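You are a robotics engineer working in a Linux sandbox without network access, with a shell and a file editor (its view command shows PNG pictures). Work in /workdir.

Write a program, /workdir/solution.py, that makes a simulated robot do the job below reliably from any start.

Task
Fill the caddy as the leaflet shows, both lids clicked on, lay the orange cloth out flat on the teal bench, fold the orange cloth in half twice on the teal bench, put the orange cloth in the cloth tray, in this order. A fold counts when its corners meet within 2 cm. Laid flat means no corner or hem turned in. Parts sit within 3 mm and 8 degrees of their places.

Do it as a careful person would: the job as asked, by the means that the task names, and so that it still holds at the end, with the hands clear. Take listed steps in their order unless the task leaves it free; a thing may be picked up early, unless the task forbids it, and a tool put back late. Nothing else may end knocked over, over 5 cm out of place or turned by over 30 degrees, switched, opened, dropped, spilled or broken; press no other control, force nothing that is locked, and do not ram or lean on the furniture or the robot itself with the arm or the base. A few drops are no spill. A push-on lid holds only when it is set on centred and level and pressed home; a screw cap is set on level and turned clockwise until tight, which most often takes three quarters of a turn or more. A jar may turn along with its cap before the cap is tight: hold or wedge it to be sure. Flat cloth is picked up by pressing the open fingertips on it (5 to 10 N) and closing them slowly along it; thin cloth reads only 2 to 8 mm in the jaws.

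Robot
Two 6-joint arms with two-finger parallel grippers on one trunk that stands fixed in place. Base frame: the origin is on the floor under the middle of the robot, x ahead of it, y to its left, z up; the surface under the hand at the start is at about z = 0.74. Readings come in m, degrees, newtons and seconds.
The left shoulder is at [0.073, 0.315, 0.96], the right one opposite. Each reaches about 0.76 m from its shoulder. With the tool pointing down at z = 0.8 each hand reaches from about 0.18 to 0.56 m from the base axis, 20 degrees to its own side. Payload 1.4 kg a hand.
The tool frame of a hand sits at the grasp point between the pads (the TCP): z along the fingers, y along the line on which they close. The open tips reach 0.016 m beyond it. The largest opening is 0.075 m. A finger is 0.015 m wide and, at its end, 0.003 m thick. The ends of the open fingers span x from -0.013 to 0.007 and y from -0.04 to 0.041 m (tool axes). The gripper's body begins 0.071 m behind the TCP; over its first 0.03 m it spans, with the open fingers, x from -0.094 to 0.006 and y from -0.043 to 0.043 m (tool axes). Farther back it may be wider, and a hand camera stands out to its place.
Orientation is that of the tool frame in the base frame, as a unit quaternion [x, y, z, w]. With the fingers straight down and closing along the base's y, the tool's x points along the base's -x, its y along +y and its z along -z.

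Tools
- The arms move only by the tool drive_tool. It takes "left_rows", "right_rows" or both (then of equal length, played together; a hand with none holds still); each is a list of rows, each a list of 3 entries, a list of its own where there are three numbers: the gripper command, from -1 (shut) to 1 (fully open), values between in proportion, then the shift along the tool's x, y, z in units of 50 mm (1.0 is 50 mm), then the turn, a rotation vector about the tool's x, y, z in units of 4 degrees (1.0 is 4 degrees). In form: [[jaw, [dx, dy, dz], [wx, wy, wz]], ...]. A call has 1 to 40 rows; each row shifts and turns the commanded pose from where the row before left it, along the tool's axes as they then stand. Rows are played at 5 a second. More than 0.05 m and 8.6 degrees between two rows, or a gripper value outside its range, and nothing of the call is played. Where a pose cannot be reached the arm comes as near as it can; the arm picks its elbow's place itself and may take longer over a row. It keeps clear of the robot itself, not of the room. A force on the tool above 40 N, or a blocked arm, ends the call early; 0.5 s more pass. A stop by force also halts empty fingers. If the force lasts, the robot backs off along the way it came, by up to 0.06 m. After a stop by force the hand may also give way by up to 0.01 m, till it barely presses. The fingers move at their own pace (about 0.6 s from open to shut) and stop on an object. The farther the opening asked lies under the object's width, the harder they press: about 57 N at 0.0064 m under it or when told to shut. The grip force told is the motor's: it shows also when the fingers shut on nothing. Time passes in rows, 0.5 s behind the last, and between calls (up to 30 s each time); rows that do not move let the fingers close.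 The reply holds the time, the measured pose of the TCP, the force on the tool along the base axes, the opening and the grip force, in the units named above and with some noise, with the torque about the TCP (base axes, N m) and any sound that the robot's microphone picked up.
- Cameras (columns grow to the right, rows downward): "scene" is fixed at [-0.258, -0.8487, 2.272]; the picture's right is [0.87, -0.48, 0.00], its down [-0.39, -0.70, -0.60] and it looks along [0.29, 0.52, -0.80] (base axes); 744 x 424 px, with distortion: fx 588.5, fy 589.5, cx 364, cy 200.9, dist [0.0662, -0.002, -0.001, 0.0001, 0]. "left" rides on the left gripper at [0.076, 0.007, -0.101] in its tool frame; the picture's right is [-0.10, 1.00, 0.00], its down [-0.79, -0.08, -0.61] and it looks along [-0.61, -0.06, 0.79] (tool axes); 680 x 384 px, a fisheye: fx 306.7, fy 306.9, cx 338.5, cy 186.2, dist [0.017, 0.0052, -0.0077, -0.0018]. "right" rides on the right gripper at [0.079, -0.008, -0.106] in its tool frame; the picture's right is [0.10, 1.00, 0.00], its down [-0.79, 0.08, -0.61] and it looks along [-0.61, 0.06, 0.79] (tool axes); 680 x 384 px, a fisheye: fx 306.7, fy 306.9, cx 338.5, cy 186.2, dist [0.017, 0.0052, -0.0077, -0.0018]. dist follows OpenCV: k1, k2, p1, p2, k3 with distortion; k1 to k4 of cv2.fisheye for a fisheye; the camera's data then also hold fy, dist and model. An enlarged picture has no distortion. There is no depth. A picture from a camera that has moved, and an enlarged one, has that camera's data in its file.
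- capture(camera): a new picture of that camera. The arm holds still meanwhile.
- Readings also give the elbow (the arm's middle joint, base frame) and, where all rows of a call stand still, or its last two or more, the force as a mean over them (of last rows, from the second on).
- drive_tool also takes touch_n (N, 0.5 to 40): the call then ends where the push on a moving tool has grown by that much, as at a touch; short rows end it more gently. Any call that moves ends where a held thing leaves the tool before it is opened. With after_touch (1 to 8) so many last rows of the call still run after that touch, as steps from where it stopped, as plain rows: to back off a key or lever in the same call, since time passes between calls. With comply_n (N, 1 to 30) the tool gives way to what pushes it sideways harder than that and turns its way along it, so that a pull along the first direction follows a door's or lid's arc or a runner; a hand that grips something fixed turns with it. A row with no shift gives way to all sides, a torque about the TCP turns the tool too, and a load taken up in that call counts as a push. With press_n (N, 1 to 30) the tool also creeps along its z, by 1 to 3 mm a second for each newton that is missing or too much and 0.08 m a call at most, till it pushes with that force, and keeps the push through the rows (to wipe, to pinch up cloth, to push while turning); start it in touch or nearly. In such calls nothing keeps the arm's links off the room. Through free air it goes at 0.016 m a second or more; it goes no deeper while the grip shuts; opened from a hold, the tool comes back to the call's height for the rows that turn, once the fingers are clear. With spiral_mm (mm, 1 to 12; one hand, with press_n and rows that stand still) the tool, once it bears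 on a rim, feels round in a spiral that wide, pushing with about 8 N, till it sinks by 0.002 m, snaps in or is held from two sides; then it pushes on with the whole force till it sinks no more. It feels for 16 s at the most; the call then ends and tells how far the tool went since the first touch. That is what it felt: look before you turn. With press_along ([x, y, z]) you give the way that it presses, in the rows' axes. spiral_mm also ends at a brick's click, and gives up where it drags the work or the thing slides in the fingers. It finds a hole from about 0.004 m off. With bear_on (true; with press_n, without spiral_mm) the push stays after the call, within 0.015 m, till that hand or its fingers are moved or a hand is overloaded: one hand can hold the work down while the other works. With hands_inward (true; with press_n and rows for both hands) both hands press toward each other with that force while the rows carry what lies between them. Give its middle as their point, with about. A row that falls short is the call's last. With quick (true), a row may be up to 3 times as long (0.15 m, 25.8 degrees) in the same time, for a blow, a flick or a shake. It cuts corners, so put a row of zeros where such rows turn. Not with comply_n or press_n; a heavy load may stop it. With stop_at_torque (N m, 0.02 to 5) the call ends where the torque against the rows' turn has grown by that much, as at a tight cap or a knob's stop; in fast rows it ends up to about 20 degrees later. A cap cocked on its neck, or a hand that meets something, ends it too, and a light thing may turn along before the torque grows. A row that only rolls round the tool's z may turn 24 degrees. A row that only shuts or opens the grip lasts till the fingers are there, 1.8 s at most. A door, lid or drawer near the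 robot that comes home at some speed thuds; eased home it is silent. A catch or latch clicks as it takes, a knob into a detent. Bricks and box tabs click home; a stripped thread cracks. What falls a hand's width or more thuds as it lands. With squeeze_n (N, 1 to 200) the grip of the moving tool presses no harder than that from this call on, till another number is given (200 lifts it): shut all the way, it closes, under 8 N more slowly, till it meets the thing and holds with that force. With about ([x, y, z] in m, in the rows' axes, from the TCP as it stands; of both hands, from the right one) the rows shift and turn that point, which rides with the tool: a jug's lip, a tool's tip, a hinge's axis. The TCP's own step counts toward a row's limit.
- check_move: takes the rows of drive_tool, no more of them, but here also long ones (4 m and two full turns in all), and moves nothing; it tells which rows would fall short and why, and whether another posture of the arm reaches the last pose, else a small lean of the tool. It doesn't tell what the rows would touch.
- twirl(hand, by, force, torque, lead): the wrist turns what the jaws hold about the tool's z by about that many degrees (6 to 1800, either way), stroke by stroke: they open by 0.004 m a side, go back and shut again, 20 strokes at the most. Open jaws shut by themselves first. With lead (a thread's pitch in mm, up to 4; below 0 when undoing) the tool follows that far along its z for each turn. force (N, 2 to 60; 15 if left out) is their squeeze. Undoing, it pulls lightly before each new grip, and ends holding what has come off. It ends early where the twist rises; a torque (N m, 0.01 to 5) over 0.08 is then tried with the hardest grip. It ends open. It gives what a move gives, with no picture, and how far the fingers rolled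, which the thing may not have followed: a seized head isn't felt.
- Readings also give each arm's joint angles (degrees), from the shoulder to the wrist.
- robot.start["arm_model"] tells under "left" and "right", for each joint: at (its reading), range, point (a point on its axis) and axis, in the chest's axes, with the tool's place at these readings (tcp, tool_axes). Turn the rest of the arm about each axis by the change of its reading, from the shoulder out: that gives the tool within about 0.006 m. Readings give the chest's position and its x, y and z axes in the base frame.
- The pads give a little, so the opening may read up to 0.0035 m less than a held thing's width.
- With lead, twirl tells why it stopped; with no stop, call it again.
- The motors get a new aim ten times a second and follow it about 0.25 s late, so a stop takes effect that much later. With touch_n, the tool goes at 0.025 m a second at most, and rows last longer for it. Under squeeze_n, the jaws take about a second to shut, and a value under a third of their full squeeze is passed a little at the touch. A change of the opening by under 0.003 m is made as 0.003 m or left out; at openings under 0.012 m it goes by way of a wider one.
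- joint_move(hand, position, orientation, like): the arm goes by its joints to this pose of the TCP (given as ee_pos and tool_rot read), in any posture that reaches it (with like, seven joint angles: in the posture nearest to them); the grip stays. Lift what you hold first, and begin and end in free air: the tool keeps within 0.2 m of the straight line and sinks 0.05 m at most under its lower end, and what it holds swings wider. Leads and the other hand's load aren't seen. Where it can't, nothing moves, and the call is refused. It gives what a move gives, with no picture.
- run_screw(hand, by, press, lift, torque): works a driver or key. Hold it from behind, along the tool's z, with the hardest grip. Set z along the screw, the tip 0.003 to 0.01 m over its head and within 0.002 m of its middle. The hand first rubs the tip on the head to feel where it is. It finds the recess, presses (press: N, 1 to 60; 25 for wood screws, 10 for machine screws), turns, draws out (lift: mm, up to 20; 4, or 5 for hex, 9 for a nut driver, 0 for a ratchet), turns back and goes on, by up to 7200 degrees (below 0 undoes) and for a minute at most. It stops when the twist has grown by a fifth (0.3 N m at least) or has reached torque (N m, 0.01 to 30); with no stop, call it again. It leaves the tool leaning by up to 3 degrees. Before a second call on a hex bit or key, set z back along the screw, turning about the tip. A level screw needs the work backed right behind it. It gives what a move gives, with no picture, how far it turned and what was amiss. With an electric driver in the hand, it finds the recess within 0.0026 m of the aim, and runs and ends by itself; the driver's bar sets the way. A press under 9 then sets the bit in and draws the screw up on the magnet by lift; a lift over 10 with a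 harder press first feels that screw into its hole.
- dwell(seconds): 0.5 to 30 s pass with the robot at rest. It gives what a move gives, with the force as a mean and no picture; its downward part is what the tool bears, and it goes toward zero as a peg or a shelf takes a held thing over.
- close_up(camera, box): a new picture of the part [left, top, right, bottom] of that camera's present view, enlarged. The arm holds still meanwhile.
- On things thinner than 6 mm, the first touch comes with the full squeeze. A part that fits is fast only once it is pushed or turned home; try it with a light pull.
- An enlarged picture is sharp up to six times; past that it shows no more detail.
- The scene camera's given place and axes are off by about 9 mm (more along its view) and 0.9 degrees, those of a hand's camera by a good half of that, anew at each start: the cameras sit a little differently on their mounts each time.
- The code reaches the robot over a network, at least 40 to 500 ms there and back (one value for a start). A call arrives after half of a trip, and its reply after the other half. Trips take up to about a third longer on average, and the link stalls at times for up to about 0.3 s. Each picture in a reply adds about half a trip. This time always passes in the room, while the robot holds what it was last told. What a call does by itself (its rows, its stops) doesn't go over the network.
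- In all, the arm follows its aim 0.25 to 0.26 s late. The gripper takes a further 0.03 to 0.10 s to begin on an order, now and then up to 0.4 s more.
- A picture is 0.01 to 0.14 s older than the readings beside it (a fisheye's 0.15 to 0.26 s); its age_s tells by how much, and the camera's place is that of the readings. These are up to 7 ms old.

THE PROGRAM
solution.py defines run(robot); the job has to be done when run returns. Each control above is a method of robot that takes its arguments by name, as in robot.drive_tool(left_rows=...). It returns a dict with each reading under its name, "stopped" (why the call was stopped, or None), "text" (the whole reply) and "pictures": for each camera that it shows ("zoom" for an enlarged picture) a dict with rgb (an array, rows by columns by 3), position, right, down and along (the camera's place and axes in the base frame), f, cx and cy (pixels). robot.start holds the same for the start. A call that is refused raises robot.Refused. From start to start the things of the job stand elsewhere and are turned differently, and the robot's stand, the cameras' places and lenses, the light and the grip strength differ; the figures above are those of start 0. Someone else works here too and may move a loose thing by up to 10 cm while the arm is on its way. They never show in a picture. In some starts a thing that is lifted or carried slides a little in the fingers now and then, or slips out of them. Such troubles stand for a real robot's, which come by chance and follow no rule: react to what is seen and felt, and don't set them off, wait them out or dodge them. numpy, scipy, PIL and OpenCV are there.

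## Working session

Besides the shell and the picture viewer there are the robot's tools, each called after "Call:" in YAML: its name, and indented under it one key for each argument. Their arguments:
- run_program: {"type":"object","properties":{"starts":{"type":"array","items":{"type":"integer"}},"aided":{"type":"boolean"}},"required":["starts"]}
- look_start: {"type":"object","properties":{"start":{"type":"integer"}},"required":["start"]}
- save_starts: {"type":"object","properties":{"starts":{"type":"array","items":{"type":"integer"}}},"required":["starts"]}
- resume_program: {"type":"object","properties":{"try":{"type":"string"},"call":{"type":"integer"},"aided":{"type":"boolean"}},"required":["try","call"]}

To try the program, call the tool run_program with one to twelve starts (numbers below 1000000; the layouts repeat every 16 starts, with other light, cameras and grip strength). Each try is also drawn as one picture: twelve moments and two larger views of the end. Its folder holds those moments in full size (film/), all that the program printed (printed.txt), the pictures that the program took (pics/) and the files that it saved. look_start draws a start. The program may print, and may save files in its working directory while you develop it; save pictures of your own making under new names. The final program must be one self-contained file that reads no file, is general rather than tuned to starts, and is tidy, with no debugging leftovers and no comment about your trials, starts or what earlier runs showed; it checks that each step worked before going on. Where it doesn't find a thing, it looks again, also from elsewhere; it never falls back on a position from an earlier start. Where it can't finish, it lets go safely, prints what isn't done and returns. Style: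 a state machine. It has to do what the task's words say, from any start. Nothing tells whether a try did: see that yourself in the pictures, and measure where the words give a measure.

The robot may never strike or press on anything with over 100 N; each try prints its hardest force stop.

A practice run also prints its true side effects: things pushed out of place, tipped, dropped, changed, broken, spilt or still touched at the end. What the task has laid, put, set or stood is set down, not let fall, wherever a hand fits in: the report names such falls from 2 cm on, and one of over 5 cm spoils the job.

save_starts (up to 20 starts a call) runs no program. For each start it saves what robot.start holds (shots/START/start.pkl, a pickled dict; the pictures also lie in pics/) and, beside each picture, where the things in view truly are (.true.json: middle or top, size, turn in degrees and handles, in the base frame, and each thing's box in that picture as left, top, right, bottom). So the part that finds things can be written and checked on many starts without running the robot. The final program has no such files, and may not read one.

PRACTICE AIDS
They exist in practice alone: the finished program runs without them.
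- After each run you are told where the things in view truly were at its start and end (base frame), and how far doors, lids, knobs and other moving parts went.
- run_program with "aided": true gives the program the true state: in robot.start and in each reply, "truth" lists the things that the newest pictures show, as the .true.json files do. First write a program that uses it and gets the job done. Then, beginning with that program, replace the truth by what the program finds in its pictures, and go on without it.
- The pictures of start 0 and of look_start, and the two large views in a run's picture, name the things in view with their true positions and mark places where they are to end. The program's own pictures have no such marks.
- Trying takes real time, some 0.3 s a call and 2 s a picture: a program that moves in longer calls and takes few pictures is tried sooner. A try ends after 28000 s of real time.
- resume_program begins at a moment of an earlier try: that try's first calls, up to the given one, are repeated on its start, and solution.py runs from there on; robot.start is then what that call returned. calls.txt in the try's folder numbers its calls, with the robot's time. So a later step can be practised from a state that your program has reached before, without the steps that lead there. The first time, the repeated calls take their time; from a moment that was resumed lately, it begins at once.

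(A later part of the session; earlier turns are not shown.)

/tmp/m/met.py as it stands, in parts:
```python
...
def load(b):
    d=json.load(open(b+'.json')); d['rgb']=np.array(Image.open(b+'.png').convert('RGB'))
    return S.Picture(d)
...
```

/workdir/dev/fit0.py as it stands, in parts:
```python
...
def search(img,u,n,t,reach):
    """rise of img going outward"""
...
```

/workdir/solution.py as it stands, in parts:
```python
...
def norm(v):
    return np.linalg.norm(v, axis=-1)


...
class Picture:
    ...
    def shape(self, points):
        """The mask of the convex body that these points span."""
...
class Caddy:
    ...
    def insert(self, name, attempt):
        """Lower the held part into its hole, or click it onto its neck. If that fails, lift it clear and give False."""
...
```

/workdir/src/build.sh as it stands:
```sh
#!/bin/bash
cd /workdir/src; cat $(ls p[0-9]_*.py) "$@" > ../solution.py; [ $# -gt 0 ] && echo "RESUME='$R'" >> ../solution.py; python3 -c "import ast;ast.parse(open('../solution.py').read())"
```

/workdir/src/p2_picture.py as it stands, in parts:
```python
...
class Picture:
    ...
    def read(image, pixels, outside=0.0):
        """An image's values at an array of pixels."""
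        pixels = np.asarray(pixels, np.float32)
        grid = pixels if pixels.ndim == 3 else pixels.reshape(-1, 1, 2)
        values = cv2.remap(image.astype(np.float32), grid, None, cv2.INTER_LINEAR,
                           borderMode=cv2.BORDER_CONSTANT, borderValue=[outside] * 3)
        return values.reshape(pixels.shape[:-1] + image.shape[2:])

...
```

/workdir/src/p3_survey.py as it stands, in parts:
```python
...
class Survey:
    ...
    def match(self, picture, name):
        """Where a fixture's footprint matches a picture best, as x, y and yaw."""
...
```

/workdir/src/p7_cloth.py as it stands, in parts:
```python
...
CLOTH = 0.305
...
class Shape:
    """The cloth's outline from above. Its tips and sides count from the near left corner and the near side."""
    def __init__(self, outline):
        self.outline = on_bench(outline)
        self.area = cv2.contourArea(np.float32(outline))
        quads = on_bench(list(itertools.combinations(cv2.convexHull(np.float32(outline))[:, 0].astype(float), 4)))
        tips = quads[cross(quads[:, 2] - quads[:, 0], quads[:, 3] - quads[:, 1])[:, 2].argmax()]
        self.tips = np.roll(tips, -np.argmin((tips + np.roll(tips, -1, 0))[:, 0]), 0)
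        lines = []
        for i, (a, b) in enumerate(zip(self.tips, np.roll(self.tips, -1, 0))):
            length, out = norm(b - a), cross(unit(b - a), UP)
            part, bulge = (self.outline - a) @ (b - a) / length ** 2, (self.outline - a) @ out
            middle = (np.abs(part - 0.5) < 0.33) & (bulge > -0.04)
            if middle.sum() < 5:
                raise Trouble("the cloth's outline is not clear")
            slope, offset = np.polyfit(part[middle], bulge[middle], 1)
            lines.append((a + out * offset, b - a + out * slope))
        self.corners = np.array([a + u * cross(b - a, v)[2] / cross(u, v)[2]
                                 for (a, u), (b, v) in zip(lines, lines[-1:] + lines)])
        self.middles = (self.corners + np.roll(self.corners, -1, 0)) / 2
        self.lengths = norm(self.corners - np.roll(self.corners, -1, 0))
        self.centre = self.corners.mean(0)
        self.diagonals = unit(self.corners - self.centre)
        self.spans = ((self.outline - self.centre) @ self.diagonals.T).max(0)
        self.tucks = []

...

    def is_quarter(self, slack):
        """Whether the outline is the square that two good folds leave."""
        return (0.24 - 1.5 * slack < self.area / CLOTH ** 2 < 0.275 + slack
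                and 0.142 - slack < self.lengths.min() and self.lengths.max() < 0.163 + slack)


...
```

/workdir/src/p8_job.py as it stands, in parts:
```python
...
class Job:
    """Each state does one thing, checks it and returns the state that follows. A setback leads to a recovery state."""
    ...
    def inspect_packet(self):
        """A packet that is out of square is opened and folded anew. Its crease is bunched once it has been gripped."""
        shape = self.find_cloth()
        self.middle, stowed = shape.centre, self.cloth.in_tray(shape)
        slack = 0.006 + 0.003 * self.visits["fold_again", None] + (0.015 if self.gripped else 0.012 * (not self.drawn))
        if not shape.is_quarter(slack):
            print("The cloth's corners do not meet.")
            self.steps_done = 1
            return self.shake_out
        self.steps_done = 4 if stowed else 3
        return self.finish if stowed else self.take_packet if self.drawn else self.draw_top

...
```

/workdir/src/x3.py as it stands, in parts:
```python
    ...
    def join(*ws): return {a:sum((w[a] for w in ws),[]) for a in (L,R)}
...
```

```bash
cd /workdir; cat > /tmp/m/lg.py <<'E'
import pickle,glob,re,numpy as np,cv2,os
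for d in sorted(glob.glob('runs/10[5-9]_*')+glob.glob('runs/111_*')):
    if not os.path.exists(d+'/log.pkl'): continue
    t=open(d+'/say.txt').read()
    if 'stow_packet' not in t: continue
    L=pickle.load(open(d+'/log.pkl','rb')); out=[]; w=None; fill=None
    for e in L:
        if e[0]=='call' and 'right_width' in e[4]: w=e[4]['right_width']
        if e[0]=='see':
            o=np.float32(e[3]*1000); r=cv2.minAreaRect(o)[1]; fill=cv2.contourArea(o)/r[0]/r[1]
        if e[0]=='say':
            s=e[1]
            if re.match(r'see (packet|tray)',s):
                m=re.search(r'A([\d.]+).*MAX (\d+)',s); out.append(f"{s.split()[1][0]}:{m[2]}/f{fill:.3f}")
            elif s.startswith('TROUBLE take_packet'): out.append(f'FAIL w{w*1000:.1f}')
            elif s.startswith('> stow_packet'): out.append(f'OK w{w*1000:.1f}')
    print(d[5:],' '.join(out))
E
timeout 60 python3 /tmp/m/lg.py
```

```text
105_start100 p:17/f0.932 p:17/f0.941 OK w12.3 t:21/f0.949 t:20/f0.947
105_start104 p:5/f0.929 p:5/f0.930 OK w12.2 t:9/f0.943 t:9/f0.946
105_start84 p:9/f0.934 p:9/f0.931 OK w8.4 t:14/f0.932 t:14/f0.928
105_start88 p:8/f0.928 p:13/f0.942 OK w11.9 t:11/f0.943 t:10/f0.953
105_start92 p:13/f0.945 p:12/f0.936 OK w6.6 t:28/f0.881 t:28/f0.883
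105_start96 p:9/f0.912 p:9/f0.911 OK w11.6 t:15/f0.937 t:15/f0.935
106_start112 p:60/f0.855 p:64/f0.863 OK w8.7 t:48/f0.848
106_start114 p:8/f0.937 p:14/f0.941 OK w11.6 t:10/f0.934
106_start116 p:4/f0.935 p:11/f0.933 FAIL w3.2 p:9/f0.936 p:14/f0.925 FAIL w2.8 p:15/f0.885 p:19/f0.889 OK w6.4 t:8/f0.929
106_start120 p:7/f0.929 p:14/f0.934 OK w12.0 t:10/f0.951
106_start127 p:12/f0.954 p:8/f0.958 OK w11.2 t:16/f0.932
106_start132 p:10/f0.921 p:9/f0.923 OK w9.0 t:12/f0.926
106_start136 p:10/f0.924 p:12/f0.927 OK w12.3 t:11/f0.920
106_start140 p:9/f0.956 p:12/f0.941 OK w8.7 t:20/f0.926
106_start143 p:12/f0.935 p:17/f0.922 OK w12.2 t:10/f0.934
107_start144 p:13/f0.931 p:15/f0.936 OK w11.8 t:18/f0.911
107_start145 p:5/f0.938 p:12/f0.925 FAIL w2.5 p:19/f0.911 p:27/f0.909 OK w6.0 t:7/f0.930
107_start147 p:27/f0.922 p:36/f0.916 FAIL w2.7 p:31/f0.883 p:35/f0.845 OK w10.6 t:30/f0.893
107_start149 p:19/f0.963 p:18/f0.935 FAIL w4.7 p:18/f0.935 p:27/f0.915 FAIL w5.0 p:28/f0.881 p:37/f0.865 FAIL w4.0 p:36/f0.862 p:44/f0.845 OK w4.0 t:21/f0.926
107_start150 p:21/f0.946 p:18/f0.930 OK w8.5 t:23/f0.914
107_start151 p:26/f0.922 p:19/f0.884 FAIL w3.5 p:20/f0.868 p:16/f0.876 FAIL w2.7 p:18/f0.832 p:14/f0.855 FAIL w2.7 p:32/f0.822 p:37/f0.842 OK w7.4 t:25/f0.898
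107_start153 p:24/f0.947 p:25/f0.929 OK w8.5 t:24/f0.894
107_start157 p:11/f0.929 p:16/f0.917 OK w12.2 t:7/f0.933
107_start158 p:9/f0.933 p:16/f0.934 OK w8.4 t:12/f0.932
109_start196 p:8/f0.946 p:8/f0.959 FAIL w2.0 p:13/f0.872 OK w4.8 t:22/f0.932 t:22/f0.937
109_start207 p:18/f0.960 p:20/f0.927 OK w12.4 t:15/f0.913 t:15/f0.922
109_start210 p:10/f0.938 p:14/f0.935 OK w7.7 t:9/f0.922 t:9/f0.927
109_start212 p:9/f0.946 p:11/f0.936 FAIL w3.1 p:13/f0.905 OK w8.8 t:12/f0.932 t:10/f0.937
109_start226 p:31/f0.905 p:31/f0.906 OK w10.6 t:42/f0.879 t:42/f0.887
109_start228 p:9/f0.934 p:13/f0.944 OK w11.9 t:9/f0.930 t:7/f0.924
109_start239 p:16/f0.914 p:18/f0.922 OK w6.5 t:19/f0.908 t:18/f0.914
109_start242 p:11/f0.952 p:15/f0.940 OK w12.4 t:7/f0.920 t:7/f0.909
111_start146 p:20/f0.946 p:20/f0.946 OK w6.2 t:29/f0.920
111_start196 p:12/f0.922 p:16/f0.933 OK w11.9 t:11/f0.924
111_start226 p:6/f0.939 p:11/f0.936 FAIL w3.0 p:14/f0.893 p:18/f0.894 FAIL w3.6 p:23/f0.873 p:24/f0.866 OK w5.9 t:7/f0.933
111_start239 p:19/f0.924 p:22/f0.920 OK w10.6 t:19/f0.932
111_start242 p:8/f0.935 p:16/f0.935 OK w8.1 t:8/f0.904
111_start244 p:23/f0.909 p:23/f0.927 FAIL w4.2 p:24/f0.909 p:24/f0.923 OK w4.0 t:22/f0.920
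111_start248 p:12/f0.928 p:18/f0.937 FAIL w5.6 p:18/f0.901 p:17/f0.896 OK w9.3 t:20/f0.905
```

```bash
cd /workdir/src && python3 - <<'E'
p=open('p7_cloth.py').read()
old='''        self.area = cv2.contourArea(np.float32(outline))
'''
new=old+'''        self.fullness = 1e6 * self.area / np.prod(cv2.minAreaRect(np.float32(1000 * outline))[1])
'''
assert p.count(old)==1; p=p.replace(old,new)
old='''    def is_quarter(self, slack):
        """Whether the outline is the square that two good folds leave."""
        return (0.24 - 1.5 * slack < self.area / CLOTH ** 2 < 0.275 + slack
'''
new='''    def is_quarter(self, slack, fullness):
        """Whether the outline is the square that two good folds leave. Layers askew fill less of the rectangle around it."""
        return (0.24 - 1.5 * slack < self.area / CLOTH ** 2 < 0.275 + slack and self.fullness > fullness
'''
assert p.count(old)==1; p=p.replace(old,new); open('p7_cloth.py','w').write(p)
p=open('p8_job.py').read()
old='''        slack = 0.006 + 0.003 * self.visits["fold_again", None] + (0.015 if self.gripped else 0.012 * (not self.drawn))
        if not shape.is_quarter(slack):
'''
new='''        refolds = self.visits["fold_again", None] - 1
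        slack = 0.009 + 0.003 * refolds + (0.015 if self.gripped else 0.012 * (not self.drawn))
        fullness = (0.9 if stowed else 0.8 if self.gripped or self.drawn else 0.91) - 0.008 * refolds
        if not shape.is_quarter(slack, fullness):
'''
assert p.count(old)==1; p=p.replace(old,new); open('p8_job.py','w').write(p)
E
grep -n is_quarter *.py; R= ./build.sh; cd /workdir; diff sol_112.py solution.py; cp solution.py sol_114.py
cat > /tmp/m/chk.py <<'E'
import sys,pickle,numpy as np
from types import SimpleNamespace as N
sys.path.insert(0,'/workdir'); import sol_114 as S
from collections import Counter
for d in ('109_start226','111_start226','111_start244','111_start196','105_start92'):
    out=[]
    for e in pickle.load(open(f'/workdir/runs/{d}/log.pkl','rb')):
        if e[0]=='see' and e[2] in('packet','tray'):
            sh=S.Shape(e[3]); tray=e[2]=='tray'; first=not out
            j=S.Job.__new__(S.Job); j.visits=Counter({('fold_again',None):1}); j.gripped=tray or len(out)>1; j.drawn=len(out)%2==1 and not tray; j.misses=0; j.middle=np.zeros(3)
            j.cloth=N(see=lambda t:sh,site=np.zeros(3),in_tray=lambda s:tray)
            out.append(f'{e[2]} {sh.fullness:.3f} {j.inspect_packet().__name__}')
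    print(d,out)
E
python3 /tmp/m/chk.py | grep -v "^The"; python3 -m pyflakes solution.py 2>/dev/null
```

```text
p7_cloth.py:77:    def is_quarter(self, slack, fullness):
p8_job.py:158:        if not shape.is_quarter(slack, fullness):
1653a1654
>         self.fullness = 1e6 * self.area / np.prod(cv2.minAreaRect(np.float32(1000 * outline))[1])
1691,1693c1692,1694
<     def is_quarter(self, slack):
<         """Whether the outline is the square that two good folds leave."""
<         return (0.24 - 1.5 * slack < self.area / CLOTH ** 2 < 0.275 + slack
---
>     def is_quarter(self, slack, fullness):
>         """Whether the outline is the square that two good folds leave. Layers askew fill less of the rectangle around it."""
>         return (0.24 - 1.5 * slack < self.area / CLOTH ** 2 < 0.275 + slack and self.fullness > fullness
2204,2205c2205,2208
<         slack = 0.006 + 0.003 * self.visits["fold_again", None] + (0.015 if self.gripped else 0.012 * (not self.drawn))
<         if not shape.is_quarter(slack):
---
>         refolds = self.visits["fold_again", None] - 1
>         slack = 0.009 + 0.003 * refolds + (0.015 if self.gripped else 0.012 * (not self.drawn))
>         fullness = (0.9 if stowed else 0.8 if self.gripped or self.drawn else 0.91) - 0.008 * refolds
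>         if not shape.is_quarter(slack, fullness):
109_start226 ['packet 0.905 shake_out', 'packet 0.906 take_packet', 'tray 0.879 shake_out', 'tray 0.887 shake_out']
111_start226 ['packet 0.939 draw_top', 'packet 0.936 take_packet', 'packet 0.893 draw_top', 'packet 0.894 take_packet', 'packet 0.873 draw_top', 'packet 0.866 take_packet', 'tray 0.933 finish']
111_start244 ['packet 0.909 shake_out', 'packet 0.927 take_packet', 'packet 0.909 draw_top', 'packet 0.923 take_packet', 'tray 0.920 finish']
111_start196 ['packet 0.922 draw_top', 'packet 0.933 take_packet', 'tray 0.924 finish']
105_start92 ['packet 0.945 draw_top', 'packet 0.936 take_packet', 'tray 0.881 shake_out', 'tray 0.883 shake_out']
```

Call:
run_program:
  starts: [260,262,266,268]

```text
start 260: the program ran to its end; ended at 887 s after 386 calls; force stops 0; side effects: none; picture: runs/115_start260/film.png
truly, at the start (base frame, m): blue pump dispenser middle [0.353, 0.221, 0.777], turned -99.0 degrees; white swab tube middle [0.337, 0.405, 0.779], turned -62.0 degrees; yellow cleaner dropper middle [0.336, 0.497, 0.785], turned -129.0 degrees; red dust blower middle [0.235, 0.38, 0.79], turned -4.0 degrees; steel dispenser lid middle [0.251, 0.295, 0.747], turned -146.0 degrees; green tube lid middle [0.488, 0.452, 0.747], turned 153.0 degrees; orange cloth middle [0.409, -0.073, 0.757], its own corners [[0.433, -0.067, 0.741], [0.447, -0.13, 0.74], [0.293, -0.056, 0.741], [0.367, 0.072, 0.742]], 31% lying open; teal bench top [0.49, 0.05, 0.74], turned -90.0 degrees; cloth tray top [0.385, -0.35, 0.744], turned -90.0 degrees; cleaning caddy middle [0.485, 0.31, 0.753], turned -90.0 degrees; cloth tray middle [0.385, -0.35, 0.752], turned -90.0 degrees; leaflet middle [0.649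, 0.372, 0.873], turned -93.0 degrees
truly, at the end (base frame, m): blue pump dispenser middle [0.489, 0.375, 0.782], turned -109.0 degrees; white swab tube middle [0.49, 0.327, 0.784], turned -132.0 degrees; yellow cleaner dropper middle [0.488, 0.286, 0.79], turned 151.0 degrees; red dust blower middle [0.49, 0.243, 0.795], turned -124.0 degrees; steel dispenser lid middle [0.489, 0.375, 0.821], turned -111.0 degrees; green tube lid middle [0.49, 0.327, 0.825], turned 48.0 degrees; orange cloth middle [0.384, -0.352, 0.747], its own corners [[0.455, -0.273, 0.745], [0.453, -0.273, 0.745], [0.447, -0.269, 0.751], [0.441, -0.289, 0.753]], 26% lying open; teal bench top [0.49, 0.05, 0.74], turned -90.0 degrees; cloth tray top [0.385, -0.35, 0.744], turned -90.0 degrees; cloth tray middle [0.385, -0.35, 0.752], turned -90.0 degrees; cleaning caddy middle [0.485, 0.31, 0.753], turned -90.0 degrees; leaflet middle [0.649, 0.372, 0.873], turned -93.0 degrees
The job is done.

start 262: the program ran to its end; ended at 2192 s after 1128 calls; force stops 0; side effects: none; picture: runs/115_start262/film.png
truly, at the start (base frame, m): blue pump dispenser middle [0.424, 0.428, 0.777], turned 177.0 degrees; white swab tube middle [0.333, 0.192, 0.779], turned -137.0 degrees; yellow cleaner dropper middle [0.475, 0.171, 0.785], turned -46.0 degrees; red dust blower middle [0.349, 0.48, 0.79], turned -21.0 degrees; steel dispenser lid middle [0.372, 0.347, 0.747], turned 35.0 degrees; green tube lid middle [0.326, 0.286, 0.747], turned -139.0 degrees; orange cloth middle [0.458, -0.004, 0.755], its own corners [[0.511, 0.023, 0.741], [0.515, -0.06, 0.741], [0.336, -0.013, 0.741], [0.41, 0.144, 0.742]], 33% lying open; teal bench top [0.54, 0.1, 0.74], turned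 -90.0 degrees; cloth tray top [0.435, -0.3, 0.744], turned -90.0 degrees; cleaning caddy middle [0.535, 0.36, 0.753], turned -90.0 degrees; cloth tray middle [0.435, -0.3, 0.752], turned -90.0 degrees; leaflet middle [0.711, 0.394, 0.873], turned -86.0 degrees
truly, at the end (base frame, m): blue pump dispenser middle [0.539, 0.425, 0.782], turned 132.0 degrees; white swab tube middle [0.54, 0.377, 0.784], turned -176.0 degrees; yellow cleaner dropper middle [0.539, 0.336, 0.79], turned -87.0 degrees; red dust blower middle [0.54, 0.292, 0.795], turned -110.0 degrees; steel dispenser lid middle [0.539, 0.425, 0.821], turned 2.0 degrees; green tube lid middle [0.54, 0.377, 0.825], turned -168.0 degrees; orange cloth middle [0.436, -0.305, 0.747], its own corners [[0.507, -0.226, 0.745], [0.505, -0.223, 0.745], [0.496, -0.216, 0.754], [0.474, -0.244, 0.748]], 26% lying open; teal bench top [0.54, 0.1, 0.74], turned -90.0 degrees; cloth tray top [0.435, -0.3, 0.744], turned -90.0 degrees; cloth tray middle [0.435, -0.3, 0.752], turned -90.0 degrees; cleaning caddy middle [0.535, 0.36, 0.753], turned -90.0 degrees
fold_once: the cloth has bunched at the fingers
fold_once: the cloth has bunched at the fingers
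take_packet: not all layers are in the fingers
The job is done.

start 266: the program ran to its end; ended at 2318 s after 1036 calls; force stops 0; side effects: none; picture: runs/115_start266/film.png
truly, at the start (base frame, m): blue pump dispenser middle [0.429, 0.368, 0.777], turned 2.0 degrees; white swab tube middle [0.282, 0.086, 0.779], turned -37.0 degrees; yellow cleaner dropper middle [0.544, 0.446, 0.785], turned -54.0 degrees; red dust blower middle [0.478, 0.061, 0.79], turned -172.0 degrees; steel dispenser lid middle [0.312, 0.393, 0.747], turned 20.0 degrees; green tube lid middle [0.397, 0.09, 0.747], turned -76.0 degrees; orange cloth middle [0.515, -0.117, 0.756], its own corners [[0.534, -0.076, 0.741], [0.592, -0.135, 0.74], [0.421, -0.195, 0.741], [0.396, -0.031, 0.742]], 30% lying open; teal bench top [0.54, 0.0, 0.74], turned -90.0 degrees; cloth tray top [0.435, -0.4, 0.744], turned -90.0 degrees; cleaning caddy middle [0.535, 0.26, 0.753], turned -90.0 degrees; cloth tray middle [0.435, -0.4, 0.752], turned -90.0 degrees
truly, at the end (base frame, m): blue pump dispenser middle [0.538, 0.324, 0.782], turned -33.0 degrees; white swab tube middle [0.539, 0.275, 0.784], turned -47.0 degrees; yellow cleaner dropper middle [0.538, 0.236, 0.79], turned -129.0 degrees; red dust blower middle [0.539, 0.193, 0.795], turned 153.0 degrees; steel dispenser lid middle [0.538, 0.324, 0.821], turned -24.0 degrees; green tube lid middle [0.539, 0.275, 0.825], turned -95.0 degrees; orange cloth middle [0.43, -0.412, 0.747], its own corners [[0.5, -0.344, 0.76], [0.495, -0.331, 0.751], [0.5, -0.339, 0.749], [0.497, -0.33, 0.745]], 26% lying open; teal bench top [0.54, 0.0, 0.74], turned -90.0 degrees; cloth tray top [0.435, -0.4, 0.744], turned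 -90.0 degrees; cloth tray middle [0.435, -0.4, 0.752], turned -90.0 degrees; cleaning caddy middle [0.535, 0.26, 0.753], turned -90.0 degrees
spread_cloth: a move was stopped: stopped in row 5 (left hand): the held thing left the tool; the commanded pose is now the measured one
The cloth's corners do not meet.
spread_cloth: a move was stopped: stopped in row 5 (left hand): the held thing left the tool; the commanded pose is now the measured one
take_packet: not all layers are in the fingers
The job is done.

start 268: the program ran to its end; ended at 902 s after 457 calls; force stops 1, the hardest at 40 N; side effects: none; picture: runs/115_start268/film.png
truly, at the start (base frame, m): blue pump dispenser middle [0.287, 0.403, 0.777], turned 1.0 degrees; white swab tube middle [0.476, 0.091, 0.779], turned -144.0 degrees; yellow cleaner dropper middle [0.287, 0.254, 0.785], turned 0.0 degrees; red dust blower middle [0.446, 0.199, 0.79], turned -69.0 degrees; steel dispenser lid middle [0.358, 0.328, 0.747], turned -155.0 degrees; green tube lid middle [0.465, 0.405, 0.747], turned 152.0 degrees; orange cloth middle [0.415, -0.126, 0.756], its own corners [[0.437, -0.106, 0.749], [0.487, -0.173, 0.74], [0.288, -0.174, 0.741], [0.343, 0.011, 0.742]], 33% lying open; teal bench top [0.54, 0.0, 0.74], turned -90.0 degrees; cloth tray top [0.435, -0.4, 0.744], turned -90.0 degrees; cleaning caddy middle [0.535, 0.26, 0.753], turned -90.0 degrees; leaflet middle [0.693, 0.371, 0.873], turned -91.0 degrees; cloth tray middle [0.435, -0.4, 0.752], turned -90.0 degrees
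truly, at the end (base frame, m): blue pump dispenser middle [0.54, 0.324, 0.782], turned -69.0 degrees; white swab tube middle [0.539, 0.276, 0.784], turned -178.0 degrees; yellow cleaner dropper middle [0.54, 0.236, 0.79], turned -15.0 degrees; red dust blower middle [0.54, 0.193, 0.795], turned -109.0 degrees; steel dispenser lid middle [0.54, 0.324, 0.821], turned 176.0 degrees; green tube lid middle [0.539, 0.276, 0.825], turned 92.0 degrees; orange cloth middle [0.432, -0.404, 0.747], its own corners [[0.504, -0.328, 0.745], [0.502, -0.329, 0.749], [0.494, -0.32, 0.747], [0.487, -0.321, 0.748]], 26% lying open; teal bench top [0.54, 0.0, 0.74], turned -90.0 degrees; cloth tray top [0.435, -0.4, 0.744], turned -90.0 degrees; cloth tray middle [0.435, -0.4, 0.752], turned -90.0 degrees; cleaning caddy middle [0.535, 0.26, 0.753], turned -90.0 degrees; leaflet middle [0.693, 0.371, 0.873], turned -91.0 degrees
take_packet: not all layers are in the fingers
The job is done.
```

```bash
cd /workdir; cmp solution.py sol_114.py && echo same; python3 - <<'E'
import numpy as np
C={260:[[0.455,-0.273,0.745],[0.453,-0.273,0.745],[0.447,-0.269,0.751],[0.441,-0.289,0.753]],
262:[[0.507,-0.226,0.745],[0.505,-0.223,0.745],[0.496,-0.216,0.754],[0.474,-0.244,0.748]],
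266:[[0.5,-0.344,0.76],[0.495,-0.331,0.751],[0.5,-0.339,0.749],[0.497,-0.33,0.745]],
268:[[0.504,-0.328,0.745],[0.502,-0.329,0.749],[0.494,-0.32,0.747],[0.487,-0.321,0.748]]}
for s,c in C.items():
    c=np.array(c)*1e3; d=c[:,None]-c
    print(s, np.linalg.norm(d,axis=-1).max().round(1), np.linalg.norm(d[...,:2],axis=-1).max().round(1))
E
```

```text
same
260 22.7 21.3
262 37.7 37.6
266 20.7 14.3
268 18.6 18.4
```

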